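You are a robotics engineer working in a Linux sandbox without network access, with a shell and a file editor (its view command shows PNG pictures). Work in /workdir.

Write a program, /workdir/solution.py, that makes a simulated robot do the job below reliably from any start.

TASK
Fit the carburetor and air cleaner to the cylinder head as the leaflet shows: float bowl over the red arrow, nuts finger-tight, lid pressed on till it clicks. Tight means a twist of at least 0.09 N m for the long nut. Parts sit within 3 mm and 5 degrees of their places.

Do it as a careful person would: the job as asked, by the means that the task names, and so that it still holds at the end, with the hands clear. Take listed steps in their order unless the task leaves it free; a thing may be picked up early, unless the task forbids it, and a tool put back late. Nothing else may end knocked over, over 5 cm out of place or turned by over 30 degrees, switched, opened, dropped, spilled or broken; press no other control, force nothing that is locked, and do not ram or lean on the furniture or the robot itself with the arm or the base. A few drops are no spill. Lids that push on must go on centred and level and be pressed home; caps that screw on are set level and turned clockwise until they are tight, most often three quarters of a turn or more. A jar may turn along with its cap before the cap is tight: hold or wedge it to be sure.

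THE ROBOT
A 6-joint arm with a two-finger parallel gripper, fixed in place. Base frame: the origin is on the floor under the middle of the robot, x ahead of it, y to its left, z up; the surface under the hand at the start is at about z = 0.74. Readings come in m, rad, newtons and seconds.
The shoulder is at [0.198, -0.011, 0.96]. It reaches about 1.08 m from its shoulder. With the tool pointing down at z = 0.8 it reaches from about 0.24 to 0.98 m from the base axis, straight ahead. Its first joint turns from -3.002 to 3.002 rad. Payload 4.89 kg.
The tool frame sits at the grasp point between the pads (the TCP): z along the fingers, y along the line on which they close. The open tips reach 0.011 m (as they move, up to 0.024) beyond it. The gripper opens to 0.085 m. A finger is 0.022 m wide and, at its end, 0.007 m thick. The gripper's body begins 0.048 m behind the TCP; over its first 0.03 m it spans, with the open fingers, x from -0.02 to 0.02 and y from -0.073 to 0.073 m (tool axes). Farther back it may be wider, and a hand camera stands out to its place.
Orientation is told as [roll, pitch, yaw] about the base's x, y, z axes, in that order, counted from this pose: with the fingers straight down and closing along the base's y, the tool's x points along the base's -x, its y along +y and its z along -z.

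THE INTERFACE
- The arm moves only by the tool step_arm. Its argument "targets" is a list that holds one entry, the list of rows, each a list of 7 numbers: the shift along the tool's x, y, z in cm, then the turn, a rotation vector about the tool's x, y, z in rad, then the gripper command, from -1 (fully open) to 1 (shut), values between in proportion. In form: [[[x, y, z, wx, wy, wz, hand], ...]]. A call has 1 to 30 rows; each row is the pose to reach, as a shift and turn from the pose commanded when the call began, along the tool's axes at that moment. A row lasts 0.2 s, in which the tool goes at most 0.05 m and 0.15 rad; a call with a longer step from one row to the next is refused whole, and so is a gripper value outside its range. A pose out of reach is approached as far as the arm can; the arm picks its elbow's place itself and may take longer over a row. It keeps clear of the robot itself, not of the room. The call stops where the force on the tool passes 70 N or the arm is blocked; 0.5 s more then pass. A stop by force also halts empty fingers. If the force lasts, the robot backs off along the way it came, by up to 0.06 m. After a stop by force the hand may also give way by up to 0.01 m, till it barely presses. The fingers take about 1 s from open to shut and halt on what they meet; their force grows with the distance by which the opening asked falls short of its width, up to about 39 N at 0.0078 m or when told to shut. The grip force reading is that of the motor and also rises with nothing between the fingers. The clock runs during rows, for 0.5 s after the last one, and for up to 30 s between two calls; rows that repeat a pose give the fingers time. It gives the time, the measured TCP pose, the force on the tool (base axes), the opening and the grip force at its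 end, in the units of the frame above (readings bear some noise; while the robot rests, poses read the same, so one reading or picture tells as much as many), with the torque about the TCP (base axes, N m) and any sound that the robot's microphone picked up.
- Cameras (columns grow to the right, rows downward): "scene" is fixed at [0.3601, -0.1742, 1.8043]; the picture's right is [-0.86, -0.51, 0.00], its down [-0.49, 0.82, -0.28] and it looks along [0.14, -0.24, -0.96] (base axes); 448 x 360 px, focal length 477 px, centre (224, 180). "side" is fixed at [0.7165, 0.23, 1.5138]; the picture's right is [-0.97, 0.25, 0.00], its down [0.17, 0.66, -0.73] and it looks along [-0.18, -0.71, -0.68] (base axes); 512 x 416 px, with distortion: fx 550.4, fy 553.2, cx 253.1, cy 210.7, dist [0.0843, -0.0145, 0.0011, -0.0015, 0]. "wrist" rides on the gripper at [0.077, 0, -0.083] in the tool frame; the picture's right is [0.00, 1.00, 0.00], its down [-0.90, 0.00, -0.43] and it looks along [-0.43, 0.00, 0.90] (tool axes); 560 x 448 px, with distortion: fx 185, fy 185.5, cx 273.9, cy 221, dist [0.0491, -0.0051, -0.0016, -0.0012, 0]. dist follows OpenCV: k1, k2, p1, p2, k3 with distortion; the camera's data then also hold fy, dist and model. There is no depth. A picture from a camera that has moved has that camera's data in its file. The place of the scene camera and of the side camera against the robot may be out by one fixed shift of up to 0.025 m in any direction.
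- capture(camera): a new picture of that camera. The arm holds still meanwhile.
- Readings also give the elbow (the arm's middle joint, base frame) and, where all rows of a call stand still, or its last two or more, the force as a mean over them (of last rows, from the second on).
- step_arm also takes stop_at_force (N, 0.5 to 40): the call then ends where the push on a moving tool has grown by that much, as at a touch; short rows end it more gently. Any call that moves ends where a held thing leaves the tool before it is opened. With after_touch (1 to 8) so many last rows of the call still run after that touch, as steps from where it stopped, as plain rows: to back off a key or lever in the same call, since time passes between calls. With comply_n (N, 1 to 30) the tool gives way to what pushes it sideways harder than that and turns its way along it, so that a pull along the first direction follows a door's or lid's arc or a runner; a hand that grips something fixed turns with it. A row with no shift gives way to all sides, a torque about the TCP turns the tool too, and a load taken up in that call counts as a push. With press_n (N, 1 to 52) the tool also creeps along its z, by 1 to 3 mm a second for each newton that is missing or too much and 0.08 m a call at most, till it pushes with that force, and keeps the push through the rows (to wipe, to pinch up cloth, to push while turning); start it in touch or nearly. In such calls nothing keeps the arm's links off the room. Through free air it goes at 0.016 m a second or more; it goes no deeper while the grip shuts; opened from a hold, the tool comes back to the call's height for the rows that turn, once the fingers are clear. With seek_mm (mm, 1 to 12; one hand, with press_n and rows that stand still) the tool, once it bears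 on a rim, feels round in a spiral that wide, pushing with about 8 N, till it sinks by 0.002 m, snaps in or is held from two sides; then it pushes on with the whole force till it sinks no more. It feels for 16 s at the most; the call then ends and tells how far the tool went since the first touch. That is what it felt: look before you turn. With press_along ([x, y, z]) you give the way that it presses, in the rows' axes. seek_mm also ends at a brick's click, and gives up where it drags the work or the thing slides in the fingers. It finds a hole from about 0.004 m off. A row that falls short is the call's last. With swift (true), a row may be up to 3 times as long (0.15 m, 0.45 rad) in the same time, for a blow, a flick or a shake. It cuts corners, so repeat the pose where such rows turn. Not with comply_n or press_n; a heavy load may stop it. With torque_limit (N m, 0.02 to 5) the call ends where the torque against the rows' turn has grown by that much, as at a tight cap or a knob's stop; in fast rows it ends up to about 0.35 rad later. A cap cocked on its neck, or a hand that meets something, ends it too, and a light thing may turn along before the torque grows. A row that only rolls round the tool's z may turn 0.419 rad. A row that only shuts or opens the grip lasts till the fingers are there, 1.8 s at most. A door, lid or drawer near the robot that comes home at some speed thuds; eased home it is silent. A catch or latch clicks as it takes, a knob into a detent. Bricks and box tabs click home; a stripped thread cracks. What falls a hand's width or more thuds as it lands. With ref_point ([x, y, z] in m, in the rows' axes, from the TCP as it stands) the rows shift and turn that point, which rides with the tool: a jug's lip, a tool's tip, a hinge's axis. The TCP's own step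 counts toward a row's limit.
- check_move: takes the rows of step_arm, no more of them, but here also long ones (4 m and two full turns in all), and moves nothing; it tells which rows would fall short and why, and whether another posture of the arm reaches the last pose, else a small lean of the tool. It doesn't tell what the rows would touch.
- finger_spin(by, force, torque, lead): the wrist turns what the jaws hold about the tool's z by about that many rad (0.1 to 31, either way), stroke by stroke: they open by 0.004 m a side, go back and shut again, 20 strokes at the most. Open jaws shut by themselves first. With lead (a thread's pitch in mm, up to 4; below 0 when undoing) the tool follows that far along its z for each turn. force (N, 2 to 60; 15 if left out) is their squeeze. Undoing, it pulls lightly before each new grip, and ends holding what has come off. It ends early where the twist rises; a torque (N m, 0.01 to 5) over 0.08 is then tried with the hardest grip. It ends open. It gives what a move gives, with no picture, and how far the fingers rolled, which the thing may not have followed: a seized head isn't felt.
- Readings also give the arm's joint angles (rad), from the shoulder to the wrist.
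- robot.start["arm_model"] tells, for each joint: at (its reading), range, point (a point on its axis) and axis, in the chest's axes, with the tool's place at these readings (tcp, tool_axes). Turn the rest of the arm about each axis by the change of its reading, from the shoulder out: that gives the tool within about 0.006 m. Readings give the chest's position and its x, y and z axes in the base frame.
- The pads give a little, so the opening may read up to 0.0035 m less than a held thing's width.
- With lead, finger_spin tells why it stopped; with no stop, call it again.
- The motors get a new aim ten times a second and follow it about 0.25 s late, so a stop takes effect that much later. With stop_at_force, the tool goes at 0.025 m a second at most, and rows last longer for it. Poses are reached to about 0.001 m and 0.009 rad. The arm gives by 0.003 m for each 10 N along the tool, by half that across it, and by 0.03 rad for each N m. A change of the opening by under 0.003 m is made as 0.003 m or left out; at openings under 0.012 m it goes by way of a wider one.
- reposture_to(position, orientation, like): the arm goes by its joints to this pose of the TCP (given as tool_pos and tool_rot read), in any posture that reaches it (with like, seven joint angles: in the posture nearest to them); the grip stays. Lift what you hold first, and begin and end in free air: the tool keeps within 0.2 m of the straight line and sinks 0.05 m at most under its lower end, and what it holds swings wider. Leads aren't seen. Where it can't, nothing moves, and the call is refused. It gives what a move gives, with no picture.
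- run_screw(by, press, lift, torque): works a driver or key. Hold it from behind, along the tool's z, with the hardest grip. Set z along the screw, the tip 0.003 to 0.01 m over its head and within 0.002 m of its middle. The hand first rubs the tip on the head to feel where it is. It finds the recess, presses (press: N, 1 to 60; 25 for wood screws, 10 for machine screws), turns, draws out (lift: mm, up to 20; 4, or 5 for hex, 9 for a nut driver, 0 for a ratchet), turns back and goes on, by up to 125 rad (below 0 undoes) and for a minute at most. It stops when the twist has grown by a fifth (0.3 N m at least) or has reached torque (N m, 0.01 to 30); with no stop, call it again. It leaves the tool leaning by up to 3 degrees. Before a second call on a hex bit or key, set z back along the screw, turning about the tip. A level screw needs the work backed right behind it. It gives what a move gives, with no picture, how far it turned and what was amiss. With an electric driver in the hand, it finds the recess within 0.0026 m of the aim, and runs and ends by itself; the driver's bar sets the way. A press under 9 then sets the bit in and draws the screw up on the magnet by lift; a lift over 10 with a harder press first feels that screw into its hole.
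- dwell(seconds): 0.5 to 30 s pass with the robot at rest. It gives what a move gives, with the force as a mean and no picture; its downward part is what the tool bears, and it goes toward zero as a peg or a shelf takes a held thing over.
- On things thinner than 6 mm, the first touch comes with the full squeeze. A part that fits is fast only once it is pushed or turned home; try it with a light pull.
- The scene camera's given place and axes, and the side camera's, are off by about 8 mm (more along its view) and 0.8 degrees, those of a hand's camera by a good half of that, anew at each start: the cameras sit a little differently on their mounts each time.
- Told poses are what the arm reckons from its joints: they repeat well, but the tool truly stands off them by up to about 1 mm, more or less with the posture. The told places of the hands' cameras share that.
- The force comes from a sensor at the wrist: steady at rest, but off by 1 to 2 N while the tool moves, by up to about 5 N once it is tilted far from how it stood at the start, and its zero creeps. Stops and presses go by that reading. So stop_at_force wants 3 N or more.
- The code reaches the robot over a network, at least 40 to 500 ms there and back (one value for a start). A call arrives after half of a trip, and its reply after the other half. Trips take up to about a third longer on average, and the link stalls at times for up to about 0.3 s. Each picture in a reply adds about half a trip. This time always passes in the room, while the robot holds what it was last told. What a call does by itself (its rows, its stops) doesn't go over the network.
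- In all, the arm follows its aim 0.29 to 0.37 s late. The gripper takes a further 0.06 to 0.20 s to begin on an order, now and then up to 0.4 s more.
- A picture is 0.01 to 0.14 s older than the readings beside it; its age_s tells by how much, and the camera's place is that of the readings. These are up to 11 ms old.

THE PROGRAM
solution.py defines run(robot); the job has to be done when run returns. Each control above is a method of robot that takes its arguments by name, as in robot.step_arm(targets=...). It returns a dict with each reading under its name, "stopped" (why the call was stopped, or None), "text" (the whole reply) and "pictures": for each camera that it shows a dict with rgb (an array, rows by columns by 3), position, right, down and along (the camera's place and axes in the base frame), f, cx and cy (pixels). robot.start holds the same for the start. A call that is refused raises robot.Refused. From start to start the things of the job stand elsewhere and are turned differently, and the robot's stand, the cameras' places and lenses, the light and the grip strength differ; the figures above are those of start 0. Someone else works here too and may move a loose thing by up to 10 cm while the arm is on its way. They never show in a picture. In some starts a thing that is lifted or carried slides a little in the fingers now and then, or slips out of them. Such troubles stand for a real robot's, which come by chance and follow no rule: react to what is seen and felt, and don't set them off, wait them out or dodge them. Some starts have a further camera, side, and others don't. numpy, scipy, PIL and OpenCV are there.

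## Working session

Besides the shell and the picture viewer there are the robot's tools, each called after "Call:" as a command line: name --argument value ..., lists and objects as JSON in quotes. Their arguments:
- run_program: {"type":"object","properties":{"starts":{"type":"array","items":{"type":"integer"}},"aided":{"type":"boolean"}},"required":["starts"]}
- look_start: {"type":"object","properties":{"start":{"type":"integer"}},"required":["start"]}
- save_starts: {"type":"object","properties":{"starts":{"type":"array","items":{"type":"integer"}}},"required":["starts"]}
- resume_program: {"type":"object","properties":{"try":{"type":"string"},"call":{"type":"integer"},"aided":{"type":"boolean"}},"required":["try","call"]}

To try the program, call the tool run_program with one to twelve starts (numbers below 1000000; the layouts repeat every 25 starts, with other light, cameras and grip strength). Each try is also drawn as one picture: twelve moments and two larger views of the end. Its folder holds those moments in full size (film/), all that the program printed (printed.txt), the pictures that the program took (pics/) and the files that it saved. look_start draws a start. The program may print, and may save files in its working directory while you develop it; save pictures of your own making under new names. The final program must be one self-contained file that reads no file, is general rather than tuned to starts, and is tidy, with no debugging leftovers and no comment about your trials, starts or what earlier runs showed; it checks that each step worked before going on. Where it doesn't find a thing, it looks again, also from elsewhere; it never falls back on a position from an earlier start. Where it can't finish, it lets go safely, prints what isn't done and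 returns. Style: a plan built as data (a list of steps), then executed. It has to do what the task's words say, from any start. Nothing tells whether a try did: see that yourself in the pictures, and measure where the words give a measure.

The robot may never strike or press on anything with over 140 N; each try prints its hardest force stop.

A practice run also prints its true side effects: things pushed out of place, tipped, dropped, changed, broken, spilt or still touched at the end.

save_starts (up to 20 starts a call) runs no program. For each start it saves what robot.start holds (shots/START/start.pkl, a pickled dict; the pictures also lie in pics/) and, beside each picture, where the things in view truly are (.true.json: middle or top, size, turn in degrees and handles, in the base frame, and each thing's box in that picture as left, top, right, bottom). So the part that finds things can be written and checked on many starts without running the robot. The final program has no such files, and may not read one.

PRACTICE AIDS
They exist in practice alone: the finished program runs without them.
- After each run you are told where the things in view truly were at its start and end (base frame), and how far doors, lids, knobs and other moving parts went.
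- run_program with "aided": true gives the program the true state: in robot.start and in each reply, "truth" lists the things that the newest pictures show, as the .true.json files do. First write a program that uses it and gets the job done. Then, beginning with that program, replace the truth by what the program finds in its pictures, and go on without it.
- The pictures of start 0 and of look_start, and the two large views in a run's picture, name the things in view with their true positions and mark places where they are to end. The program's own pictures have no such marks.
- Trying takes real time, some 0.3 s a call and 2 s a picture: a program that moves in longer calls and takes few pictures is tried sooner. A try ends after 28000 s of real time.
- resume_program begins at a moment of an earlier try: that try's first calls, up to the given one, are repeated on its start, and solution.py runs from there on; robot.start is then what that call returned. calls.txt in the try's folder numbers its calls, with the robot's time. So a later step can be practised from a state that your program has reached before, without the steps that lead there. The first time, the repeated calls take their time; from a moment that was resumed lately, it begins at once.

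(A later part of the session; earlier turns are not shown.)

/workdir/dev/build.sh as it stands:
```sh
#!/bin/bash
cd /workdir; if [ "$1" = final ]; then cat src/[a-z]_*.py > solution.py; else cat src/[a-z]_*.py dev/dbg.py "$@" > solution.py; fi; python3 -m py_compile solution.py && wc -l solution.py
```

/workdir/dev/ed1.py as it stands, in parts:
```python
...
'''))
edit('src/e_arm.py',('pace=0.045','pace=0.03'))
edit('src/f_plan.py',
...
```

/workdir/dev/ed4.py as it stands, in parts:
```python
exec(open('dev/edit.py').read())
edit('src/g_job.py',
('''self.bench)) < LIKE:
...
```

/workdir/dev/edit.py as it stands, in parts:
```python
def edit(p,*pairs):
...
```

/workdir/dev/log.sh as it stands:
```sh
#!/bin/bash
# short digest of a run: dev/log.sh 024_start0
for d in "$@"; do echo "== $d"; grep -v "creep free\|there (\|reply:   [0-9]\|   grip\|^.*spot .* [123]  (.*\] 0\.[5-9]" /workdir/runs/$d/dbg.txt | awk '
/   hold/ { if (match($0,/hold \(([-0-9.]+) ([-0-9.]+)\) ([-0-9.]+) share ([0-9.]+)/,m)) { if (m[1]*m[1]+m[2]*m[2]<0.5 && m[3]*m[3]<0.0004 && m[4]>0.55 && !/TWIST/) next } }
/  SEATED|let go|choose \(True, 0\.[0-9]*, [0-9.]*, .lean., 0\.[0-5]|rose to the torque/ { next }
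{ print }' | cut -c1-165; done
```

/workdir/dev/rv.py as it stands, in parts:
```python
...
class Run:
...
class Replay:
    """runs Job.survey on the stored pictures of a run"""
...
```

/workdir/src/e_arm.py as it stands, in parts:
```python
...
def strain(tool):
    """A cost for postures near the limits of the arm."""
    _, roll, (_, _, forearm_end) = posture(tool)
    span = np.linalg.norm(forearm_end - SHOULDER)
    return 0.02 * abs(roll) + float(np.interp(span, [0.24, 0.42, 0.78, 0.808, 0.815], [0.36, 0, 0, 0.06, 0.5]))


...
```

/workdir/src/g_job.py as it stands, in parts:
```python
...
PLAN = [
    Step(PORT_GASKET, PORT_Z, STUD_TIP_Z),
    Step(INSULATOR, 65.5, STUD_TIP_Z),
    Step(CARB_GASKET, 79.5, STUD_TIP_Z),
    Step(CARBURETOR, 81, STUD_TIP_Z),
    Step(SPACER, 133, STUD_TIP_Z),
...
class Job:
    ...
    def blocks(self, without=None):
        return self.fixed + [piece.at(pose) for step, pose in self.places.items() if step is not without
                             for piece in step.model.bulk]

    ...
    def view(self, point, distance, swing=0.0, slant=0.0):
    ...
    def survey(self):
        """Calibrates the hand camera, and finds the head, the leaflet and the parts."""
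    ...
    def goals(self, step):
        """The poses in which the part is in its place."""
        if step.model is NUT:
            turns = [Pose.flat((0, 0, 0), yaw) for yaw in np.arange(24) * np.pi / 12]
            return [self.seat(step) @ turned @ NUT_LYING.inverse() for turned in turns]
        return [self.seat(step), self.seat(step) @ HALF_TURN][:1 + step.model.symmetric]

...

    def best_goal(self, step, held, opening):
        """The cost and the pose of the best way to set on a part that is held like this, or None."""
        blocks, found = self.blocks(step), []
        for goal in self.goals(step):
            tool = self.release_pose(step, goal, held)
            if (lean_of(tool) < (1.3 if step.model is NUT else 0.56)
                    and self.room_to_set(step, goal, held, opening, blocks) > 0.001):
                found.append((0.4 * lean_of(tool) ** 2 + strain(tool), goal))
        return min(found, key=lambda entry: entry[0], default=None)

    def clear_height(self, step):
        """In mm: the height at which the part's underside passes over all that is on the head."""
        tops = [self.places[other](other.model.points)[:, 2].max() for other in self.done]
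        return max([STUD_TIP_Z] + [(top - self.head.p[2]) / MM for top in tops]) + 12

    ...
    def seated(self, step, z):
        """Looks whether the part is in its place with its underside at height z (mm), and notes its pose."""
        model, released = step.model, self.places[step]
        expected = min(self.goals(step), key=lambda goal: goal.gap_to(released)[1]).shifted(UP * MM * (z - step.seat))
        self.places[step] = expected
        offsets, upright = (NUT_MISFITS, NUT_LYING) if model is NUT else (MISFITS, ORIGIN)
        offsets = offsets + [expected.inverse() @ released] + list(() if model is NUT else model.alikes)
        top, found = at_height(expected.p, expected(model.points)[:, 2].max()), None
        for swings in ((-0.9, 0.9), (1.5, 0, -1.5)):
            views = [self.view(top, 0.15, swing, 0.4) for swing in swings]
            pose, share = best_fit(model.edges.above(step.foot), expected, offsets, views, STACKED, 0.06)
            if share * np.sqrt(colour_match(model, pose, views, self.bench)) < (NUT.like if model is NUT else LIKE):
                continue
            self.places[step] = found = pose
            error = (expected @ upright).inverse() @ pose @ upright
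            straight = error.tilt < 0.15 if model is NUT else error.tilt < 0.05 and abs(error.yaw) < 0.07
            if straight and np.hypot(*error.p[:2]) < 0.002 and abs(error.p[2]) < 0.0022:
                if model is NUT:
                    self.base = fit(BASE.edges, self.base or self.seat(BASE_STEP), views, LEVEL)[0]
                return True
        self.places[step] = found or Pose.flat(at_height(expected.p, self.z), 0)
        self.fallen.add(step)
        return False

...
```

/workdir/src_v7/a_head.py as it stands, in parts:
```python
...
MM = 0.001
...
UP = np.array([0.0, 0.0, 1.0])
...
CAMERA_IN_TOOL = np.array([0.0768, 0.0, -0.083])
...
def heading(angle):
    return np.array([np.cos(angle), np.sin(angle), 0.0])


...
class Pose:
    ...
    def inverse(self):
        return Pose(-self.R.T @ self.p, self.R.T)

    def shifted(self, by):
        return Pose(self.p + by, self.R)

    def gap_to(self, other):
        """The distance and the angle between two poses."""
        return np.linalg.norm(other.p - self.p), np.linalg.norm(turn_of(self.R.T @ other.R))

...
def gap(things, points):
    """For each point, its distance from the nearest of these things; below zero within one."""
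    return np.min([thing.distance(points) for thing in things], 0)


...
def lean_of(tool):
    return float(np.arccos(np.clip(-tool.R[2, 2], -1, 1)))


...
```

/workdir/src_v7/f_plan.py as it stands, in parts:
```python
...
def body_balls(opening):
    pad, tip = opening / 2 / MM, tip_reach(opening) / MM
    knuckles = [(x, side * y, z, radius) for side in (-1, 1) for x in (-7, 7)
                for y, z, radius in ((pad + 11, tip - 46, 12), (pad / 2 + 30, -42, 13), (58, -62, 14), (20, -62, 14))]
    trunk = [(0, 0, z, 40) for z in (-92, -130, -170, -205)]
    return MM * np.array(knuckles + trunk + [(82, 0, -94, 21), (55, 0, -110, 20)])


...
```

```bash
cd /workdir && export OMP_NUM_THREADS=1 OPENBLAS_NUM_THREADS=1; cat dev/plan.py; dev/build.sh; (time python3 dev/plan.py > v/plan_before.txt 2>&1); tail -30 v/plan_before.txt | cut -c1-220
```

```text
exec(open('/workdir/dev/lib.py').read())
HEADS=pickle.load(open('/workdir/dev/heads.pkl','rb'))
OFFS={'insulator block':(0,12),'carburetor':(2.5,-11.2)}
class Rob:
    def __init__(s,k): s.start=pickle.load(open(f'/workdir/shots/{k}/start.pkl','rb'))
def relayout(j,rng):
    """positions as in another layout, jittered, with new turns, not overlapping"""
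    k=int(rng.integers(25)); o,_=make(k); new={}; obs=[b for b in j.fixed]
    def clear(bl): return all(b.distance(a.pose.p)>0.015 and a.distance(b.pose.p)>0.02 for a in obs for b in bl) and all(a.distance(np.linspace(b.points(),b.points()[::-1][[2,1,0]*9] if 0 else np.roll(b.points(),3,0),4).reshape(-1,3)).min()>0.006 for a in obs for b in bl)
    rel={s:o.head.inverse()@p for s,p in o.places.items()}; G=[s for s in PLAN if s.model.rest]
    for s in [PLAN[2]]+[s for s in PLAN if s not in G]:
        for _ in range(300):
            p=j.head@Pose.flat(rel[s].p+[*rng.normal(0,.035,2),0],rel[s].yaw+rng.normal(0,.3) if s in G else rng.uniform(-np.pi,np.pi))
            ps={q:p@rel[s].inverse()@rel[q] for q in G} if s in G else {s:p}
            bl=[b.at(v) for q,v in ps.items() for b in q.model.bulk+([STAND] if q in G else [])]
            if clear(bl) and all(.33<np.hypot(*v.p[:2])<(1.07 if s not in G else .98) for v in ps.values()): break
        new.update(ps); obs+=bl
    j.places=new
def make(k,seed=0,jit=0.0):
    rng=np.random.default_rng(seed*100+k); j=Job(Rob(k)); h=j.hand; T=truth(k); log=[]
    j.head=Pose.flat(at_height(HEADS[k][0],.74),np.round(HEADS[k][1]/(np.pi/4))*np.pi/4); j.fixed=[b.at(j.head) for b in HEAD.bulk]
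    for t in T:
        if t['name']=='carburetor leaflet':
            y=np.radians(t['yaw']); j.fixed+=[b.at(Pose.flat(at_height(t['centre'],.74)-.091*heading(y+np.pi/2),y)) for b in LEAFLET.bulk]; break
    for s in PLAN:
        t=next(t for t in T if t['name']==s.model.name); T.remove(t)
        y=np.radians(t['yaw']) if s.model is not NUT else rng.uniform(-np.pi,np.pi); o=OFFS.get(s.model.name,(0,0))
        j.places[s]=Pose.flat(at_height(t['centre'],.74+s.model.rest)-turn_z(y)@[o[0]*MM,o[1]*MM,0],y)
    if seed>=10: relayout(j,rng)
    j.fixed+=[STAND.at(p) for s,p in j.places.items() if s.model.rest]
    j.stands={s:p for s,p in j.places.items() if s.model.rest}
    nuts={s:j.places.pop(s) for s in PLAN if s.model is NUT}; j.chart([]); j.places.update(nuts)
    j.calls=0
    def follow(poses,**o):
        j.calls+=1
        for p in poses:
            if not (np.linalg.norm(posture(p)[2][2]-SHOULDER)<0.816 and abs(posture(p)[1])<3.05): log.append(f'UNREACH {np.linalg.norm(posture(p)[2][2]-SHOULDER):.3f} {posture(p)[1]:.2f}'); break
        h.pose=h.aim=poses[-1]; h.opening=max(h.asked,j.hold.grasp.width if j.hold else 0); h.gripping=True; h.reply=dict(stopped=None,text='heard twist')
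    h.follow=follow; h.look=lambda:None; h.order=lambda *a,**k:None
    j.still_there=lambda *a:True; j.measure_hold=lambda:j.hold.pose
    def find(step): j.view(at_height(j.places[step].p,j.z),0.15,0)
    j.find=find
    ch=j.grasp_for
    def grasp_for(step,pose):
        g=ch(step,pose)
        if g is None: log.append('NO GRASP')
        elif g.cost>(0.6 if step.model is not NUT else 0.9): log.append(f"{step.model.name[-9:]}:{'' if g.fits else 'FETCH '}c{g.cost:.2f} l{np.degrees(lean_of(pose@g.tool)):.0f} o{(g.opening-g.width)*1000:.0f}")
        return g
    j.grasp_for=grasp_for
    def recover(s,t):
        log.append(f'!!{s.model.name}: {t} (held {bool(j.hold)})'); j.hold=None; j.places[s]=j.goals(s)[0]; j.hand.pose=j.hand.aim=Pose(j.head(UP*.3),tool_axes(bearing(j.head.p)))
    j.recover=recover
    return j,log
def traced(*a): return None
def fit(e,g,*a): return g,1.0
def best_fit(e,g,*a): return g,1.0
def colour_match(*a): return 1.0
def not_bench(v,sheet,*a): return np.zeros(sheet.cells.shape[:2],bool)
def test(k,seed=0):
    j,log=make(k,seed); t=time.time()
    try: [j.view(j.head(UP*STUD_TIP_Z*MM),0.14,s) for s in (-1.4,1.4,0)]
    except Trouble as e: log.append(f'!!HEADVIEW {e}')
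    for s in PLAN:
        try: j.carry_out(s)
        except Trouble as e: log.append(f'!!!{e}')
        j.done.append(s)
    return f'{k}/{seed} {time.time()-t:.0f}s '+' | '.join(log)
if __name__=='__main__':
    from multiprocessing import Pool
    ks=eval(sys.argv[1]) if len(sys.argv)>1 else range(25); seeds=eval(sys.argv[2]) if len(sys.argv)>2 else [0]
    with Pool(2) as p:
        for l in p.starmap(test,[(k,s) for s in seeds for k in ks],1): print(l)
2065 solution.py
0/0 7s 
1/0 10s tor block:c0.64 l23 o14 | long nut:FETCH c2.36 l0 o14
2/0 10s 
3/0 17s eaner lid:FETCH c3.41 l18 o14
4/0 9s cer plate:FETCH c3.04 l0 o14
5/0 9s arburetor:FETCH c4.39 l51 o14
6/0 10s or gasket:c0.83 l8 o5 | arburetor:FETCH c2.71 l45 o14 | long nut:FETCH c2.03 l0 o14
7/0 9s tor block:c0.91 l30 o14 | long nut:FETCH c2.26 l23 o14
8/0 11s cer plate:c0.71 l15 o14 | long nut:FETCH c2.04 l0 o14
9/0 7s 
10/0 8s cer plate:c0.74 l15 o8
11/0 13s long nut:FETCH c2.01 l0 o14 | long nut:FETCH c2.05 l0 o14
12/0 8s 
13/0 7s 
14/0 7s 
15/0 10s long nut:FETCH c2.00 l0 o14
16/0 9s long nut:c1.09 l23 o14 | long nut:FETCH c2.02 l0 o14
17/0 12s long nut:FETCH c2.24 l23 o14 | eaner lid:FETCH c4.12 l26 o14
18/0 7s long nut:c1.11 l23 o14
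19/0 9s long nut:FETCH c2.15 l15 o14
20/0 6s long nut:c0.96 l23 o14
21/0 7s 
22/0 10s long nut:c0.97 l23 o14
23/0 8s tor block:c0.78 l30 o14
24/0 16s long nut:FETCH c2.15 l15 o14
real	2m8.526s
user	4m0.470s
sys	0m0.600s
```

```bash
cd /workdir && export OMP_NUM_THREADS=1 OPENBLAS_NUM_THREADS=1; python3 - <<'E'
exec(open('/workdir/dev/edit.py').read())
edit('src/e_arm.py',
('''    return MM * np.array(knuckles + trunk + [(82''','''    collar = [(*37 * heading(angle)[:2], -108, 17) for angle in np.radians(np.arange(120, 241, 30))]
    return MM * np.array(knuckles + trunk + collar + [(82'''))
edit('src/g_job.py',
('''    def best_goal(self, step, held, opening):
''','''    def hidden_over(self, step, goal, held, blocks):
        """Whether something stands between the hand camera and the held part while that hovers over its goal."""
        part = goal.shifted(UP * MM * (self.clear_height(step) - step.seat))
        sight_line = np.linspace((part @ held.inverse())(CAMERA_IN_TOOL), part(step.model.centre), 50)
        return gap(blocks, sight_line).min() < 0.004

    def best_goal(self, step, held, opening):
'''),
('''                found.append((0.4 * lean_of(tool) ** 2 + strain(tool), goal))
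''','''                cost = 0.4 * lean_of(tool) ** 2 + strain(tool) + 0.8 * self.hidden_over(step, goal, held, blocks)
                found.append((cost, goal))
'''),
('abs(error.p[2]) < 0.0022','abs(error.p[2]) < 0.0026'))
E
dev/build.sh; python3 dev/plan.py > v/plan_after.txt 2>&1; diff <(sed 's/ [0-9]*s / /' v/plan_before.txt) <(sed 's/ [0-9]*s / /' v/plan_after.txt)
cat > dev/t46.py <<'E'
exec(open('/workdir/dev/rv.py').read())
r=Run('/workdir/runs/061_start411'); j=Replay(r,411); j.survey()
for s in PLAN[:6]: j.places[s]=j.goals(s)[0]
j.done=PLAN[:6]; s=PLAN[6]
for n in (70,78,86,94):
    v=r.view(n); held=Pose(*r.D['holds'][n][1:]); part=v.tool@held
    goal=min(j.goals(s),key=lambda g:g.gap_to(part)[1]); B=j.blocks(s)
    c,g=j.best_goal(s,held,.028)
    print(n,j.hidden_over(s,goal,held,B),'now',round(c,2),j.hidden_over(s,g,held,B),round(g.gap_to(goal)[1],2))
E
python3 dev/t46.py
```

```text
2065 solution.pyTraceback (most recent call last):
  File "<stdin>", line 2, in <module>
  File "<string>", line 7, in edit
AssertionError:     return MM * np.array(knuckles + trunk + [(82
Traceback (most recent call last):
  File "/workdir/dev/t46.py", line 9, in <module>
    print(n,j.hidden_over(s,goal,held,B),'now',round(c,2),j.hidden_over(s,g,held,B),round(g.gap_to(goal)[1],2))
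            ^^^^^^^^^^^^^
AttributeError: 'Job' object has no attribute 'hidden_over'
```

```bash
cd /workdir && cat dev/edit.py; grep -n "knuckles + trunk" src/*.py; grep -n "def reachable\|def rise" src/*.py
```

```text
def edit(p,*pairs):
    p='/workdir/'+p; s=open(p).read()
    for a,b in pairs:
        if isinstance(a,tuple):
            i=s.index(a[0]); j=s.index(a[1],i); s=s[:i]+b+s[j:]
        else:
            assert a in s,a
            s=s.replace(a,b)
    open(p,'w').write(s)
src/f_plan.py:16:    return MM * np.array(knuckles + trunk + [(82, 0, -94, 21), (55, 0, -110, 20)])
src/e_arm.py:29:def reachable(tool, span=0.815):
src/e_arm.py:141:    def rise(self, by, straighten=0.0):
```

```bash
cd /workdir && export OMP_NUM_THREADS=1 OPENBLAS_NUM_THREADS=1; python3 - <<'E'
exec(open('/workdir/dev/edit.py').read())
edit('src/f_plan.py',
('''    return MM * np.array(knuckles + trunk + [(82''','''    collar = [(*37 * heading(angle)[:2], -108, 17) for angle in np.radians(np.arange(120, 241, 30))]
    return MM * np.array(knuckles + trunk + collar + [(82'''))
edit('src/g_job.py',
('''    def best_goal(self, step, held, opening):
''','''    def hidden_over(self, step, goal, held, blocks):
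        """Whether something stands between the hand camera and the held part while that hovers over its goal."""
        part = goal.shifted(UP * MM * (self.clear_height(step) - step.seat))
        sight_line = np.linspace((part @ held.inverse())(CAMERA_IN_TOOL), part(step.model.centre), 50)
        return gap(blocks, sight_line).min() < 0.004

    def best_goal(self, step, held, opening):
'''),
('''                found.append((0.4 * lean_of(tool) ** 2 + strain(tool), goal))
''','''                cost = 0.4 * lean_of(tool) ** 2 + strain(tool) + 0.8 * self.hidden_over(step, goal, held, blocks)
                found.append((cost, goal))
'''),
('abs(error.p[2]) < 0.0022','abs(error.p[2]) < 0.0026'))
E
dev/build.sh; python3 dev/plan.py > v/plan_after.txt 2>&1; diff <(sed 's/ [0-9]*s / /' v/plan_before.txt) <(sed 's/ [0-9]*s / /' v/plan_after.txt); python3 dev/t46.py
```

```text
2073 solution.py
70 True now 0.66 False 2.88
78 True now 0.66 False 2.88
86 True now 0.66 False 2.88
94 False now 0.5 False 0.0
```

Call:
run_program --starts '[420,421,422,423,424,431,436,426,428,430,432,442]' --aided true

```text
start 420: the program ran to its end; ended at 1511 s after 609 calls; force stops 0; side effects: none; picture: runs/063_start420/film.png
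truly, at the start (base frame, m): port gasket middle [0.724, -0.268, 0.755], turned -113.0 degrees; insulator block middle [0.942, -0.276, 0.747], turned 127.0 degrees; carburetor gasket middle [0.783, -0.294, 0.755], turned -113.0 degrees; carburetor middle [1.004, -0.36, 0.766], turned 109.0 degrees; spacer plate middle [0.843, -0.32, 0.756], turned -113.0 degrees; air cleaner base middle [0.489, -0.389, 0.746], turned 21.0 degrees; pleated filter middle [0.418, -0.826, 0.754], turned 8.0 degrees; foam pad middle [0.302, -0.61, 0.744], turned -127.0 degrees; long nut middle [0.33, -0.516, 0.747], turned -147.0 degrees; long nut middle [0.566, -0.773, 0.747], turned -86.0 degrees; air cleaner lid middle [0.538, -0.625, 0.761], turned 60.0 degrees
truly, at the end (base frame, m): port gasket middle [0.647, -0.435, 0.805], turned -135.0 degrees; insulator block middle [0.656, -0.444, 0.812], turned -134.0 degrees; carburetor gasket middle [0.647, -0.435, 0.82], turned -135.0 degrees; carburetor middle [0.636, -0.429, 0.847], turned -135.0 degrees; spacer plate middle [0.648, -0.436, 0.875], turned -135.0 degrees; air cleaner base middle [0.647, -0.435, 0.883], turned -135.0 degrees; pleated filter middle [0.647, -0.435, 0.895], turned -135.0 degrees; foam pad middle [0.646, -0.435, 0.913], turned -135.0 degrees; long nut middle [0.662, -0.42, 0.89], turned 95.0 degrees; long nut middle [0.632, -0.45, 0.89], turned 125.0 degrees; air cleaner lid middle [0.647, -0.435, 0.902], turned 45.0 degrees; gasket stand middle [0.783, -0.294, 0.747], turned -113.0 degrees; carburetor leaflet middle [0.861, -0.659, 0.873], turned -138.0 degrees
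port gasket: fitted
insulator block: fitted
carburetor gasket: fitted
carburetor: fitted
spacer plate: fitted
air cleaner base: fitted
long nut: fitted
long nut: it is no longer where it was seen
long nut: fitted
pleated filter: fitted
foam pad: fitted
air cleaner lid: fitted

start 421: the program ran to its end; ended at 1608 s after 678 calls; force stops 0; side effects: none; picture: runs/063_start421/film.png
truly, at the start (base frame, m): port gasket middle [0.59, -0.051, 0.755], turned -78.0 degrees; insulator block middle [0.372, -0.173, 0.747], turned -65.0 degrees; carburetor gasket middle [0.653, -0.038, 0.755], turned -78.0 degrees; carburetor middle [0.504, 0.158, 0.766], turned 136.0 degrees; spacer plate middle [0.717, -0.025, 0.756], turned -78.0 degrees; air cleaner base middle [0.411, -0.467, 0.746], turned 142.0 degrees; pleated filter middle [0.705, -0.538, 0.754], turned -170.0 degrees; foam pad middle [0.693, -0.423, 0.744], turned 172.0 degrees; long nut middle [0.536, -0.386, 0.747], turned -64.0 degrees; long nut middle [0.722, -0.613, 0.747], turned 115.0 degrees; air cleaner lid middle [0.689, -0.194, 0.761], turned -71.0 degrees; gasket stand middle [0.653, -0.038, 0.747], turned -78.0 degrees
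truly, at the end (base frame, m): port gasket middle [0.565, -0.2, 0.805], turned -91.0 degrees; insulator block middle [0.577, -0.199, 0.812], turned -90.0 degrees; carburetor gasket middle [0.565, -0.2, 0.82], turned -90.0 degrees; carburetor middle [0.553, -0.203, 0.847], turned -90.0 degrees; spacer plate middle [0.566, -0.201, 0.875], turned -90.0 degrees; air cleaner base middle [0.564, -0.2, 0.883], turned 90.0 degrees; pleated filter middle [0.564, -0.2, 0.895], turned 90.0 degrees; foam pad middle [0.565, -0.201, 0.913], turned 90.0 degrees; long nut middle [0.565, -0.178, 0.89], turned -102.0 degrees; long nut middle [0.565, -0.221, 0.89], turned -177.0 degrees; air cleaner lid middle [0.564, -0.2, 0.902], turned -90.0 degrees; gasket stand middle [0.653, -0.038, 0.747], turned -78.0 degrees; carburetor leaflet middle [0.907, -0.285, 0.873], turned -92.0 degrees
port gasket: fitted
insulator block: fitted
carburetor gasket: fitted
carburetor: fitted
spacer plate: it slipped in the fingers
spacer plate: fitted
air cleaner base: fitted
long nut: it slipped in the fingers
long nut: fitted
long nut: fitted
pleated filter: fitted
foam pad: fitted
air cleaner lid: fitted

start 422: the program ran to its end; ended at 1446 s after 554 calls; force stops 0; side effects: none; picture: runs/063_start422/film.png
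truly, at the start (base frame, m): port gasket middle [0.591, -0.175, 0.755], turned -98.0 degrees; insulator block middle [0.667, -0.009, 0.747], turned 58.0 degrees; carburetor gasket middle [0.656, -0.185, 0.755], turned -98.0 degrees; carburetor middle [0.863, -0.161, 0.766], turned 49.0 degrees; spacer plate middle [0.72, -0.194, 0.756], turned -98.0 degrees; air cleaner base middle [0.176, -0.555, 0.746], turned 9.0 degrees; pleated filter middle [0.36, -0.746, 0.754], turned -127.0 degrees; foam pad middle [0.499, -0.394, 0.744], turned 137.0 degrees; long nut middle [0.412, -0.434, 0.747], turned -107.0 degrees; long nut middle [0.46, -0.477, 0.747], turned -27.0 degrees; air cleaner lid middle [0.551, -0.589, 0.761], turned -132.0 degrees
truly, at the end (base frame, m): port gasket middle [0.612, -0.329, 0.805], turned -134.0 degrees; insulator block middle [0.621, -0.338, 0.812], turned -135.0 degrees; carburetor gasket middle [0.612, -0.329, 0.82], turned -136.0 degrees; carburetor middle [0.601, -0.322, 0.847], turned -135.0 degrees; spacer plate middle [0.612, -0.329, 0.875], turned -135.0 degrees; air cleaner base middle [0.611, -0.329, 0.883], turned -134.0 degrees; pleated filter middle [0.611, -0.329, 0.895], turned 46.0 degrees; foam pad middle [0.612, -0.329, 0.913], turned 45.0 degrees; long nut middle [0.627, -0.314, 0.89], turned 64.0 degrees; long nut middle [0.596, -0.344, 0.89], turned 94.0 degrees; air cleaner lid middle [0.611, -0.329, 0.902], turned 46.0 degrees; gasket stand middle [0.655, -0.185, 0.747], turned -98.0 degrees; carburetor leaflet middle [0.828, -0.578, 0.873], turned -131.0 degrees
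port gasket: fitted
insulator block: fitted
carburetor gasket: fitted
carburetor: fitted
spacer plate: fitted
air cleaner base: fitted
long nut: fitted
long nut: fitted
pleated filter: fitted
foam pad: fitted
air cleaner lid: fitted

start 423: the program ran to its end; ended at 2104 s after 696 calls; force stops 0; side effects: none; picture: runs/063_start423/film.png
truly, at the start (base frame, m): port gasket middle [0.75, -0.255, 0.755], turned -106.0 degrees; insulator block middle [1.002, -0.176, 0.747], turned 71.0 degrees; carburetor gasket middle [0.812, -0.273, 0.755], turned -106.0 degrees; carburetor middle [0.715, -0.126, 0.766], turned 7.0 degrees; spacer plate middle [0.875, -0.29, 0.756], turned -106.0 degrees; air cleaner base middle [0.577, -0.497, 0.746], turned -27.0 degrees; pleated filter middle [0.332, -0.671, 0.754], turned -41.0 degrees; foam pad middle [0.762, -0.449, 0.744], turned -32.0 degrees; long nut middle [0.437, -0.358, 0.747], turned -22.0 degrees; long nut middle [0.316, -0.511, 0.747], turned 31.0 degrees; air cleaner lid middle [0.499, -0.811, 0.761], turned -170.0 degrees
truly, at the end (base frame, m): port gasket middle [0.648, -0.364, 0.805], turned -135.0 degrees; insulator block middle [0.656, -0.373, 0.812], turned -136.0 degrees; carburetor gasket middle [0.647, -0.365, 0.82], turned -135.0 degrees; carburetor middle [0.636, -0.358, 0.847], turned -135.0 degrees; spacer plate middle [0.647, -0.364, 0.875], turned -135.0 degrees; air cleaner base middle [0.646, -0.364, 0.883], turned 45.0 degrees; pleated filter middle [0.646, -0.364, 0.895], turned 45.0 degrees; foam pad middle [0.647, -0.364, 0.913], turned 46.0 degrees; long nut middle [0.662, -0.349, 0.89], turned 66.0 degrees; long nut middle [0.632, -0.379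, 0.89], turned 111.0 degrees; air cleaner lid middle [0.646, -0.364, 0.902], turned -136.0 degrees; gasket stand middle [0.812, -0.272, 0.747], turned -106.0 degrees; carburetor leaflet middle [0.858, -0.639, 0.873], turned -137.0 degrees
port gasket: fitted
insulator block: fitted
carburetor gasket: fitted
carburetor: fitted
spacer plate: fitted
air cleaner base: fitted
long nut: fitted
long nut: fitted
pleated filter: fitted
foam pad: fitted
air cleaner lid: it slipped in the fingers
air cleaner lid: it slipped in the fingers
air cleaner lid: fitted

start 424: the program ran to its end; ended at 1312 s after 579 calls; force stops 0; side effects: none; picture: runs/063_start424/film.png
truly, at the start (base frame, m): port gasket middle [0.62, 0.177, 0.755], turned -96.0 degrees; insulator block middle [0.496, 0.203, 0.747], turned -60.0 degrees; carburetor gasket middle [0.684, 0.17, 0.755], turned -96.0 degrees; carburetor middle [0.691, 0.273, 0.766], turned -157.0 degrees; spacer plate middle [0.749, 0.163, 0.756], turned -96.0 degrees; air cleaner base middle [0.418, -0.132, 0.746], turned -173.0 degrees; pleated filter middle [0.502, -0.425, 0.754], turned -37.0 degrees; foam pad middle [0.728, -0.161, 0.744], turned 38.0 degrees; long nut middle [0.735, -0.525, 0.747], turned -74.0 degrees; long nut middle [0.422, -0.228, 0.747], turned -148.0 degrees; air cleaner lid middle [0.674, -0.337, 0.761], turned 149.0 degrees
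truly, at the end (base frame, m): port gasket middle [0.566, 0.001, 0.805], turned -90.0 degrees; insulator block middle [0.578, 0.0, 0.812], turned -90.0 degrees; carburetor gasket middle [0.566, 0.0, 0.82], turned -90.0 degrees; carburetor middle [0.553, -0.003, 0.847], turned -89.0 degrees; spacer plate middle [0.566, 0.0, 0.875], turned -89.0 degrees; air cleaner base middle [0.565, 0.0, 0.883], turned 90.0 degrees; pleated filter middle [0.564, 0.0, 0.895], turned -90.0 degrees; foam pad middle [0.565, -0.001, 0.913], turned -90.0 degrees; long nut middle [0.565, -0.021, 0.89], turned -116.0 degrees; long nut middle [0.565, 0.022, 0.89], turned 19.0 degrees; air cleaner lid middle [0.565, 0.0, 0.902], turned 90.0 degrees; gasket stand middle [0.684, 0.17, 0.747], turned -96.0 degrees; carburetor leaflet middle [0.911, -0.074, 0.873], turned -90.0 degrees
port gasket: fitted
insulator block: fitted
carburetor gasket: fitted
carburetor: fitted
spacer plate: fitted
air cleaner base: fitted
long nut: fitted
long nut: fitted
pleated filter: fitted
foam pad: fitted
air cleaner lid: fitted

start 431: the program ran to its end; ended at 1938 s after 741 calls; force stops 0; side effects: none; picture: runs/063_start431/film.png
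truly, at the start (base frame, m): port gasket middle [0.711, 0.474, 0.755], turned -94.0 degrees; insulator block middle [0.538, 0.426, 0.747], turned -31.0 degrees; carburetor gasket middle [0.776, 0.47, 0.755], turned -94.0 degrees; carburetor middle [0.912, 0.568, 0.766], turned 168.0 degrees; spacer plate middle [0.841, 0.466, 0.756], turned -94.0 degrees; air cleaner base middle [0.536, 0.251, 0.746], turned 123.0 degrees; pleated filter middle [0.831, -0.072, 0.754], turned 112.0 degrees; foam pad middle [0.66, 0.144, 0.744], turned 72.0 degrees; long nut middle [0.832, 0.366, 0.747], turned -140.0 degrees; long nut middle [0.731, -0.03, 0.747], turned -112.0 degrees; air cleaner lid middle [0.879, 0.073, 0.761], turned -79.0 degrees
truly, at the end (base frame, m): port gasket middle [0.715, 0.35, 0.805], turned -90.0 degrees; insulator block middle [0.728, 0.35, 0.812], turned -89.0 degrees; carburetor gasket middle [0.716, 0.35, 0.82], turned -89.0 degrees; carburetor middle [0.703, 0.347, 0.847], turned -90.0 degrees; spacer plate middle [0.715, 0.35, 0.875], turned -90.0 degrees; air cleaner base middle [0.716, 0.349, 0.883], turned -90.0 degrees; pleated filter middle [0.715, 0.349, 0.895], turned -90.0 degrees; foam pad middle [0.715, 0.35, 0.913], turned 90.0 degrees; long nut middle [0.715, 0.328, 0.89], turned -175.0 degrees; long nut middle [0.715, 0.371, 0.89], turned 159.0 degrees; air cleaner lid middle [0.716, 0.349, 0.902], turned -90.0 degrees; gasket stand middle [0.775, 0.471, 0.747], turned -94.0 degrees; carburetor leaflet middle [1.059, 0.27, 0.873], turned -90.0 degrees
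port gasket: fitted
insulator block: it slipped in the fingers
insulator block: fitted
carburetor gasket: fitted
carburetor: fitted
spacer plate: fitted
air cleaner base: it is no longer where it was seen
air cleaner base: fitted
long nut: fitted
long nut: fitted
pleated filter: fitted
foam pad: fitted
air cleaner lid: it slipped in the fingers
air cleaner lid: fitted

start 436: the program ran to its end; ended at 1417 s after 649 calls; force stops 0; side effects: none; picture: runs/063_start436/film.png
truly, at the start (base frame, m): port gasket middle [0.398, 0.589, 0.755], turned -35.0 degrees; insulator block middle [0.285, 0.688, 0.747], turned 2.0 degrees; carburetor gasket middle [0.435, 0.642, 0.755], turned -35.0 degrees; carburetor middle [0.38, 0.834, 0.766], turned 131.0 degrees; spacer plate middle [0.473, 0.695, 0.756], turned -35.0 degrees; air cleaner base middle [0.649, 0.257, 0.746], turned -149.0 degrees; pleated filter middle [0.786, 0.22, 0.754], turned 142.0 degrees; foam pad middle [0.546, 0.594, 0.744], turned 148.0 degrees; long nut middle [0.705, 0.384, 0.747], turned 127.0 degrees; long nut middle [0.61, 0.452, 0.747], turned 145.0 degrees; air cleaner lid middle [0.809, 0.354, 0.761], turned -49.0 degrees
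truly, at the end (base frame, m): port gasket middle [0.47, 0.47, 0.805], turned -45.0 degrees; insulator block middle [0.479, 0.479, 0.812], turned -46.0 degrees; carburetor gasket middle [0.47, 0.471, 0.82], turned -45.0 degrees; carburetor middle [0.463, 0.46, 0.847], turned -45.0 degrees; spacer plate middle [0.47, 0.471, 0.875], turned -45.0 degrees; air cleaner base middle [0.47, 0.471, 0.883], turned 135.0 degrees; pleated filter middle [0.47, 0.472, 0.895], turned 135.0 degrees; foam pad middle [0.47, 0.472, 0.913], turned 135.0 degrees; long nut middle [0.485, 0.455, 0.89], turned -85.0 degrees; long nut middle [0.455, 0.485, 0.89], turned -54.0 degrees; air cleaner lid middle [0.47, 0.471, 0.902], turned -45.0 degrees; gasket stand middle [0.435, 0.641, 0.747], turned -35.0 degrees; carburetor leaflet middle [0.788, 0.642, 0.873], turned -43.0 degrees
port gasket: fitted
insulator block: fitted
carburetor gasket: fitted
carburetor: fitted
spacer plate: fitted
air cleaner base: fitted
long nut: fitted
long nut: fitted
pleated filter: fitted
foam pad: fitted
air cleaner lid: it slipped in the fingers
air cleaner lid: fitted

start 426: the program ran to its end; ended at 1855 s after 737 calls; force stops 0; side effects: none; picture: runs/063_start426/film.png
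truly, at the start (base frame, m): port gasket middle [0.72, 0.372, 0.755], turned -112.0 degrees; insulator block middle [0.895, 0.551, 0.747], turned -127.0 degrees; carburetor gasket middle [0.781, 0.349, 0.755], turned -112.0 degrees; carburetor middle [0.624, 0.369, 0.766], turned 27.0 degrees; spacer plate middle [0.841, 0.325, 0.756], turned -112.0 degrees; air cleaner base middle [0.595, 0.065, 0.746], turned 101.0 degrees; pleated filter middle [0.732, -0.136, 0.754], turned 63.0 degrees; foam pad middle [0.929, 0.018, 0.744], turned -144.0 degrees; long nut middle [0.856, 0.159, 0.747], turned 16.0 degrees; long nut middle [0.852, -0.066, 0.747], turned 75.0 degrees; air cleaner lid middle [0.955, -0.19, 0.761], turned -51.0 degrees
truly, at the end (base frame, m): port gasket middle [0.765, 0.2, 0.805], turned -90.0 degrees; insulator block middle [0.777, 0.2, 0.812], turned -90.0 degrees; carburetor gasket middle [0.765, 0.199, 0.82], turned -90.0 degrees; carburetor middle [0.753, 0.197, 0.847], turned -90.0 degrees; spacer plate middle [0.766, 0.2, 0.875], turned -90.0 degrees; air cleaner base middle [0.765, 0.199, 0.883], turned -90.0 degrees; pleated filter middle [0.765, 0.2, 0.895], turned 90.0 degrees; foam pad middle [0.765, 0.2, 0.913], turned -90.0 degrees; long nut middle [0.765, 0.178, 0.89], turned 171.0 degrees; long nut middle [0.765, 0.221, 0.89], turned 144.0 degrees; air cleaner lid middle [0.765, 0.199, 0.902], turned 90.0 degrees; gasket stand middle [0.78, 0.349, 0.747], turned -112.0 degrees; carburetor leaflet middle [1.113, 0.109, 0.873], turned -91.0 degrees
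port gasket: fitted
insulator block: fitted
carburetor gasket: fitted
carburetor: fitted
spacer plate: fitted
air cleaner base: fitted
long nut: fitted
long nut: fitted
pleated filter: fitted
foam pad: fitted
air cleaner lid: fitted

start 428: the program ran to its end; ended at 1376 s after 607 calls; force stops 0; side effects: none; picture: runs/063_start428/film.png
truly, at the start (base frame, m): port gasket middle [0.778, -0.296, 0.755], turned -136.0 degrees; insulator block middle [0.696, -0.248, 0.747], turned -14.0 degrees; carburetor gasket middle [0.823, -0.343, 0.755], turned -136.0 degrees; carburetor middle [0.936, -0.221, 0.766], turned 31.0 degrees; spacer plate middle [0.869, -0.39, 0.756], turned -136.0 degrees; air cleaner base middle [0.481, -0.584, 0.746], turned 105.0 degrees; pleated filter middle [0.252, -0.679, 0.754], turned -84.0 degrees; foam pad middle [0.279, -0.446, 0.744], turned -13.0 degrees; long nut middle [0.433, -0.829, 0.747], turned 43.0 degrees; long nut middle [0.441, -0.71, 0.747], turned -10.0 degrees; air cleaner lid middle [0.515, -0.875, 0.761], turned -138.0 degrees
truly, at the end (base frame, m): port gasket middle [0.683, -0.399, 0.805], turned -134.0 degrees; insulator block middle [0.692, -0.408, 0.812], turned -135.0 degrees; carburetor gasket middle [0.683, -0.399, 0.82], turned -135.0 degrees; carburetor middle [0.672, -0.393, 0.847], turned -135.0 degrees; spacer plate middle [0.683, -0.4, 0.875], turned -135.0 degrees; air cleaner base middle [0.683, -0.399, 0.883], turned -135.0 degrees; pleated filter middle [0.683, -0.399, 0.895], turned 46.0 degrees; foam pad middle [0.683, -0.399, 0.913], turned 45.0 degrees; air cleaner lid middle [0.683, -0.399, 0.902], turned 45.0 degrees; gasket stand middle [0.823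, -0.343, 0.747], turned -136.0 degrees; carburetor leaflet middle [0.794, -0.691, 0.873], turned -130.0 degrees
port gasket: fitted
insulator block: fitted
carburetor gasket: fitted
carburetor: fitted
spacer plate: fitted
air cleaner base: fitted
long nut: fitted
long nut: fitted
pleated filter: fitted
foam pad: fitted
air cleaner lid: fitted

start 430: the program ran to its end; ended at 1362 s after 580 calls; force stops 0; side effects: none; picture: runs/063_start430/film.png
truly, at the start (base frame, m): port gasket middle [0.655, 0.564, 0.755], turned -97.0 degrees; insulator block middle [0.828, 0.291, 0.747], turned -45.0 degrees; carburetor gasket middle [0.72, 0.556, 0.755], turned -97.0 degrees; carburetor middle [0.933, 0.622, 0.766], turned 161.0 degrees; spacer plate middle [0.784, 0.549, 0.756], turned -97.0 degrees; air cleaner base middle [0.562, 0.237, 0.746], turned -109.0 degrees; pleated filter middle [0.862, -0.062, 0.754], turned -93.0 degrees; foam pad middle [0.563, 0.388, 0.744], turned 78.0 degrees; long nut middle [0.565, 0.061, 0.747], turned 52.0 degrees; long nut middle [0.67, 0.162, 0.747], turned -151.0 degrees; air cleaner lid middle [0.767, 0.152, 0.761], turned 125.0 degrees
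truly, at the end (base frame, m): port gasket middle [0.715, 0.35, 0.805], turned -89.0 degrees; insulator block middle [0.727, 0.351, 0.812], turned -90.0 degrees; carburetor gasket middle [0.715, 0.35, 0.82], turned -90.0 degrees; carburetor middle [0.703, 0.348, 0.847], turned -90.0 degrees; spacer plate middle [0.715, 0.35, 0.875], turned -90.0 degrees; air cleaner base middle [0.715, 0.35, 0.883], turned -91.0 degrees; pleated filter middle [0.714, 0.35, 0.895], turned 90.0 degrees; foam pad middle [0.715, 0.351, 0.913], turned 90.0 degrees; long nut middle [0.715, 0.372, 0.89], turned 153.0 degrees; long nut middle [0.715, 0.329, 0.89], turned -175.0 degrees; air cleaner lid middle [0.715, 0.35, 0.902], turned -90.0 degrees; gasket stand middle [0.719, 0.556, 0.747], turned -97.0 degrees; carburetor leaflet middle [1.062, 0.286, 0.873], turned -90.0 degrees
port gasket: fitted
insulator block: fitted
carburetor gasket: fitted
carburetor: fitted
spacer plate: fitted
air cleaner base: fitted
long nut: fitted
long nut: fitted
pleated filter: fitted
foam pad: fitted
air cleaner lid: fitted

start 432: the program ran to its end; ended at 1394 s after 578 calls; force stops 0; side effects: none; picture: runs/063_start432/film.png
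truly, at the start (base frame, m): port gasket middle [0.805, -0.19, 0.755], turned -159.0 degrees; insulator block middle [1.043, -0.268, 0.747], turned 126.0 degrees; carburetor gasket middle [0.829, -0.251, 0.755], turned -159.0 degrees; carburetor middle [0.964, -0.406, 0.766], turned 44.0 degrees; spacer plate middle [0.852, -0.311, 0.756], turned -159.0 degrees; air cleaner base middle [0.527, -0.613, 0.746], turned 167.0 degrees; pleated filter middle [0.381, -0.722, 0.754], turned 94.0 degrees; foam pad middle [0.809, -0.509, 0.744], turned -1.0 degrees; long nut middle [0.486, -0.709, 0.747], turned 151.0 degrees; long nut middle [0.502, -0.889, 0.747], turned 92.0 degrees; air cleaner lid middle [0.464, -0.386, 0.761], turned 111.0 degrees
truly, at the end (base frame, m): port gasket middle [0.682, -0.4, 0.805], turned -135.0 degrees; insulator block middle [0.691, -0.408, 0.812], turned -135.0 degrees; carburetor gasket middle [0.682, -0.4, 0.82], turned -135.0 degrees; carburetor middle [0.671, -0.393, 0.847], turned -135.0 degrees; spacer plate middle [0.682, -0.4, 0.875], turned -135.0 degrees; air cleaner base middle [0.682, -0.4, 0.883], turned -135.0 degrees; pleated filter middle [0.682, -0.401, 0.895], turned -135.0 degrees; foam pad middle [0.683, -0.4, 0.913], turned 45.0 degrees; long nut middle [0.698, -0.384, 0.89], turned 93.0 degrees; long nut middle [0.667, -0.415, 0.89], turned 121.0 degrees; air cleaner lid middle [0.682, -0.4, 0.902], turned -135.0 degrees; gasket stand middle [0.829, -0.25, 0.747], turned -159.0 degrees; carburetor leaflet middle [0.869, -0.705, 0.873], turned -135.0 degrees
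port gasket: fitted
insulator block: fitted
carburetor gasket: fitted
carburetor: fitted
spacer plate: fitted
air cleaner base: fitted
long nut: fitted
long nut: fitted
pleated filter: fitted
foam pad: fitted
air cleaner lid: fitted

start 442: the program ran to its end; ended at 1962 s after 731 calls; force stops 0; side effects: none; picture: runs/063_start442/film.png
truly, at the start (base frame, m): port gasket middle [0.819, -0.284, 0.755], turned -161.0 degrees; insulator block middle [0.763, -0.536, 0.747], turned 26.0 degrees; carburetor gasket middle [0.84, -0.346, 0.755], turned -161.0 degrees; carburetor middle [0.635, -0.36, 0.766], turned 149.0 degrees; spacer plate middle [0.861, -0.407, 0.756], turned -161.0 degrees; air cleaner base middle [0.409, -0.592, 0.746], turned -39.0 degrees; pleated filter middle [0.267, -0.646, 0.754], turned 178.0 degrees; foam pad middle [0.612, -0.592, 0.744], turned -23.0 degrees; long nut middle [0.855, -0.575, 0.747], turned 131.0 degrees; long nut middle [0.597, -0.742, 0.747], turned -22.0 degrees; air cleaner lid middle [0.547, -0.908, 0.761], turned -126.0 degrees
truly, at the end (base frame, m): port gasket middle [0.682, -0.471, 0.805], turned -134.0 degrees; insulator block middle [0.691, -0.48, 0.812], turned -135.0 degrees; carburetor gasket middle [0.683, -0.471, 0.82], turned -136.0 degrees; carburetor middle [0.672, -0.464, 0.847], turned -135.0 degrees; spacer plate middle [0.683, -0.47, 0.875], turned -135.0 degrees; air cleaner base middle [0.682, -0.47, 0.883], turned -135.0 degrees; pleated filter middle [0.683, -0.47, 0.895], turned 45.0 degrees; foam pad middle [0.682, -0.47, 0.913], turned 45.0 degrees; long nut middle [0.667, -0.485, 0.89], turned 158.0 degrees; long nut middle [0.698, -0.455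, 0.89], turned 92.0 degrees; air cleaner lid middle [0.682, -0.47, 0.902], turned -135.0 degrees; gasket stand middle [0.84, -0.345, 0.747], turned -161.0 degrees; carburetor leaflet middle [0.869, -0.77, 0.873], turned -135.0 degrees
port gasket: fitted
insulator block: fitted
carburetor gasket: fitted
carburetor: fitted
spacer plate: fitted
air cleaner base: fitted
long nut: fitted
long nut: it is no longer where it was seen
long nut: it slipped in the fingers
long nut: the fingers missed it
long nut: the arm fell short of a pose
long nut: it slipped in the fingers
long nut: fitted
pleated filter: fitted
foam pad: fitted
air cleaner lid: fitted
```

```bash
cd /workdir; grep "SEATED long\|rose to" runs/063_start428/dbg.txt | cut -c1-150; dev/log.sh 063_start442 063_start426 | grep -v "snap\|creep TOUCH\|   hold\|stopped in row [0-9]: touch as was asked.*(-\?[0-9]*\.[0-9] -\?[0-9]\.[0-9] " | cut -c1-170; grep -h -B2 "TROUBLE take" runs/063_start420/dbg.txt runs/063_start431/dbg.txt | cut -c1-170; grep -A1 "short: at" runs/063_start442/dbg.txt | cut -c1-420
```

```text
[645s p79]   SEATED long nut (-21.3 0.2 146.6) rv(0.016 -0.007 -0.028) 0.81 TRUE (698 -384 896) y133 t0
[813s p79]     reply: the twist at the wrist rose to the torque as  3.543 (696.9 -384.7 912.5) [-0.1, 0.3, -0.3] 0.0194
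[824s p81]   SEATED long nut (-21.6 -0.0 140.4) rv(0.011 0.007 0.316) 0.71 TRUE (698 -384 890) y93 t0
[917s p91]   SEATED long nut (21.5 0.1 146.6) rv(0.023 0.007 -0.034) 0.72 TRUE (667 -415 896) y133 t0
[1084s p91]     reply: the twist at the wrist rose to the torque as  3.159 (665.6 -414.3 911.8) [0.2, 0.6, -0.4] 0.0194
[1097s p93]   SEATED long nut (21.8 0.3 140.3) rv(0.022 -0.009 -0.308) 0.74 TRUE (667 -415 890) y123 t0
== 063_start442
[89s p12] SURVEY [ 2.949 -2.821 -6.994 -1.793 -3.48  -0.916] 0.7406 (682.2 -470.8 740.2) rv(0.002 -0.001 -2.355) 0.74 13 missing []
[196s p22] spot insulator block 2  (768.7 -547.9 739.6) [-0 0 26] 0.49 w13.4 /9.8 2s TRUE (763 -536 747) y26 t0
[667s p65]   choose (False, 2.07, 0.0138, 'lean', 0.13)
[705s p68]   free place (549.6 -676.2 741.1) rv(-0.000 -0.000 -3.016)
[1050s p83] spot long nut 3  (854.9 -575.3 740.6) [0 -0 -48] 0.48 w13.8 /12.0 7s TRUE (855 -575 747) y131 t93
[1050s p83]   choose (True, 1.46, 0.0138, 'lean', 0.39)
[1060s p84]    NOT THERE (856.2 -576.1 740.6) rv(0.000 -0.000 -0.824) 0.12 TRUE (868 -500 747) y119 t93
[1060s p84] !! TROUBLE take it is no longer where it was seen
[1060s p84]   recover long nut  (849.0 -569.1 813.9)
[1120s p90]     reply: stopped in row 4: the held thing left the to   (-107.2 160.4 36.5) [0.5, 0.6, -1.0] 0.0047
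[1120s p90] !! TROUBLE move it slipped in the fingers
[1120s p90]   recover long nut held (862.5 -491.9 804.7)
[1144s p93] spot long nut 3  (868.0 -501.7 740.8) [0 -0 -63] 0.48 w13.2 /12.3 7s TRUE (869 -501 747) y116 t93
[1144s p93]   choose (True, 1.03, 0.0138, 'lean', 0.39)
[1179s p95]     reply: stopped in row 7: the held thing left the to   (864.2 -492.5 776.3) [0.7, 1.4, 1.7] 0.006
[1182s p95] !! TROUBLE take the fingers missed it
[1182s p95]   recover long nut  (864.9 -492.7 775.3)
[1194s p98] spot long nut 3  (876.7 -501.0 740.6) [0 -0 -61] 0.46 w13.5 /12.0 7s TRUE (877 -500 747) y32 t95
[1194s p98]   choose (True, 1.31, 0.0138, 'lean', 0.39)
[1229s p99] !! TROUBLE move the arm fell short of a pose
[1229s p99]    short: at (872.3 -495.4 773.5) rv(2.478 -1.483 0.513) goal (872.5 -492.7 768.6) rv(2.491 -1.484 0.496) gap (0.005610479831434867, 0.015811765436637145
[1229s p99]     every row is in reach
[1229s p99]   recover long nut  (872.3 -495.4 773.5)
[1265s p102] spot long nut 3  (876.7 -501.1 740.2) [0 -0 -62] 0.46 w14.5 /12.0 7s TRUE (877 -500 747) y32 t95
[1265s p102]   choose (True, 1.44, 0.0138, 'lean', 0.39)
[1302s p105]     reply: stopped in row 4: the held thing left the to   (-111.8 164.6 34.2) [0.5, 1.3, -0.9] 0.006
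[1302s p105] !! TROUBLE move it slipped in the fingers
[1302s p105]   recover long nut held (871.1 -494.7 798.7)
[1343s p108] spot long nut 3  (872.0 -506.2 740.3) [0 0 -74] 0.37 w11.5 /10.3 6s TRUE (873 -505 747) y18 t91
[1744s p130]     reply: stopped in row 7: the held thing left the to   (610.0 -591.6 766.0) [0.5, 1.2, -0.2] 0.0395
[1798s p137]   choose (False, 4.14, 0.0639, 'lean', 0.46)
[1829s p140]   free place (449.6 -736.2 740.6) rv(0.000 0.000 0.944)
[1844s p140]     reply: stopped in row 2: touch as was asked; the co   (352.2 23.4 2.3) [0.8, 1.0, 0.6] 0.0665
[1944s p149]     reply: stopped in row 5: touch as was asked; the co   (682.4 -471.1 948.6) [-0.2, 0.9, -0.1] 0.03
== 063_start426
[87s p12] SURVEY [-1.959  1.974 -2.123  0.853  5.271 -5.489] 0.7397 (764.2 200.1 739.2) rv(-0.001 0.000 -1.570) 0.79 13 missing []
[840s p85]   NOT SEATED long nut (-21.1 -0.2 165.8) rv(-3.128 -0.011 0.003) 0.70 TRUE (765 221 896) y180 t180
[840s p85]   choose (False, 2.34, 0.014, 'lean', 0.7) RESCUE (13.8 1.7 9.9) slope -0.03
[895s p88]   free place (643.4 223.7 758.7) rv(0.000 0.000 1.093)
[1246s p103]   choose (False, 2.06, 0.0138, 'lean', 0.0)
[1282s p106]   free place (883.4 163.7 740.3) rv(0.000 0.000 2.375)
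[1838s p145]     reply: stopped in row 4: touch as was asked; the co   (764.6 199.2 948.7) [0.1, 0.9, 0.8] 0.03
[845s p78]   choose (False, 2.09, 0.0138, 'lean', 0.13)
[864s p79]    NOT THERE (566.6 -773.0 739.4) rv(-0.001 -0.001 1.692) 0.08 TRUE (622 -823 747) y-74 t93
[864s p79] !! TROUBLE take it is no longer where it was seen
--
[689s p70]     creep free (-0.9 0.0 0.3) -0.5 0.7 0.1
[689s p71]    NOT THERE (537.2 250.4 739.0) rv(-0.000 0.000 2.154) 0.11 TRUE (489 315 746) y123 t0
[692s p71] !! TROUBLE take it is no longer where it was seen
[1229s p99]    short: at (872.3 -495.4 773.5) rv(2.478 -1.483 0.513) goal (872.5 -492.7 768.6) rv(2.491 -1.484 0.496) gap (0.005610479831434867, 0.015811765436637145) q [-0.646, 1.236, 0.0, 0.703, 2.314, 1.738, -2.742] post (-0.6458561639345815, -2.742080296343471) 0.7676159478111058
[1229s p99]     every row is in reach
```

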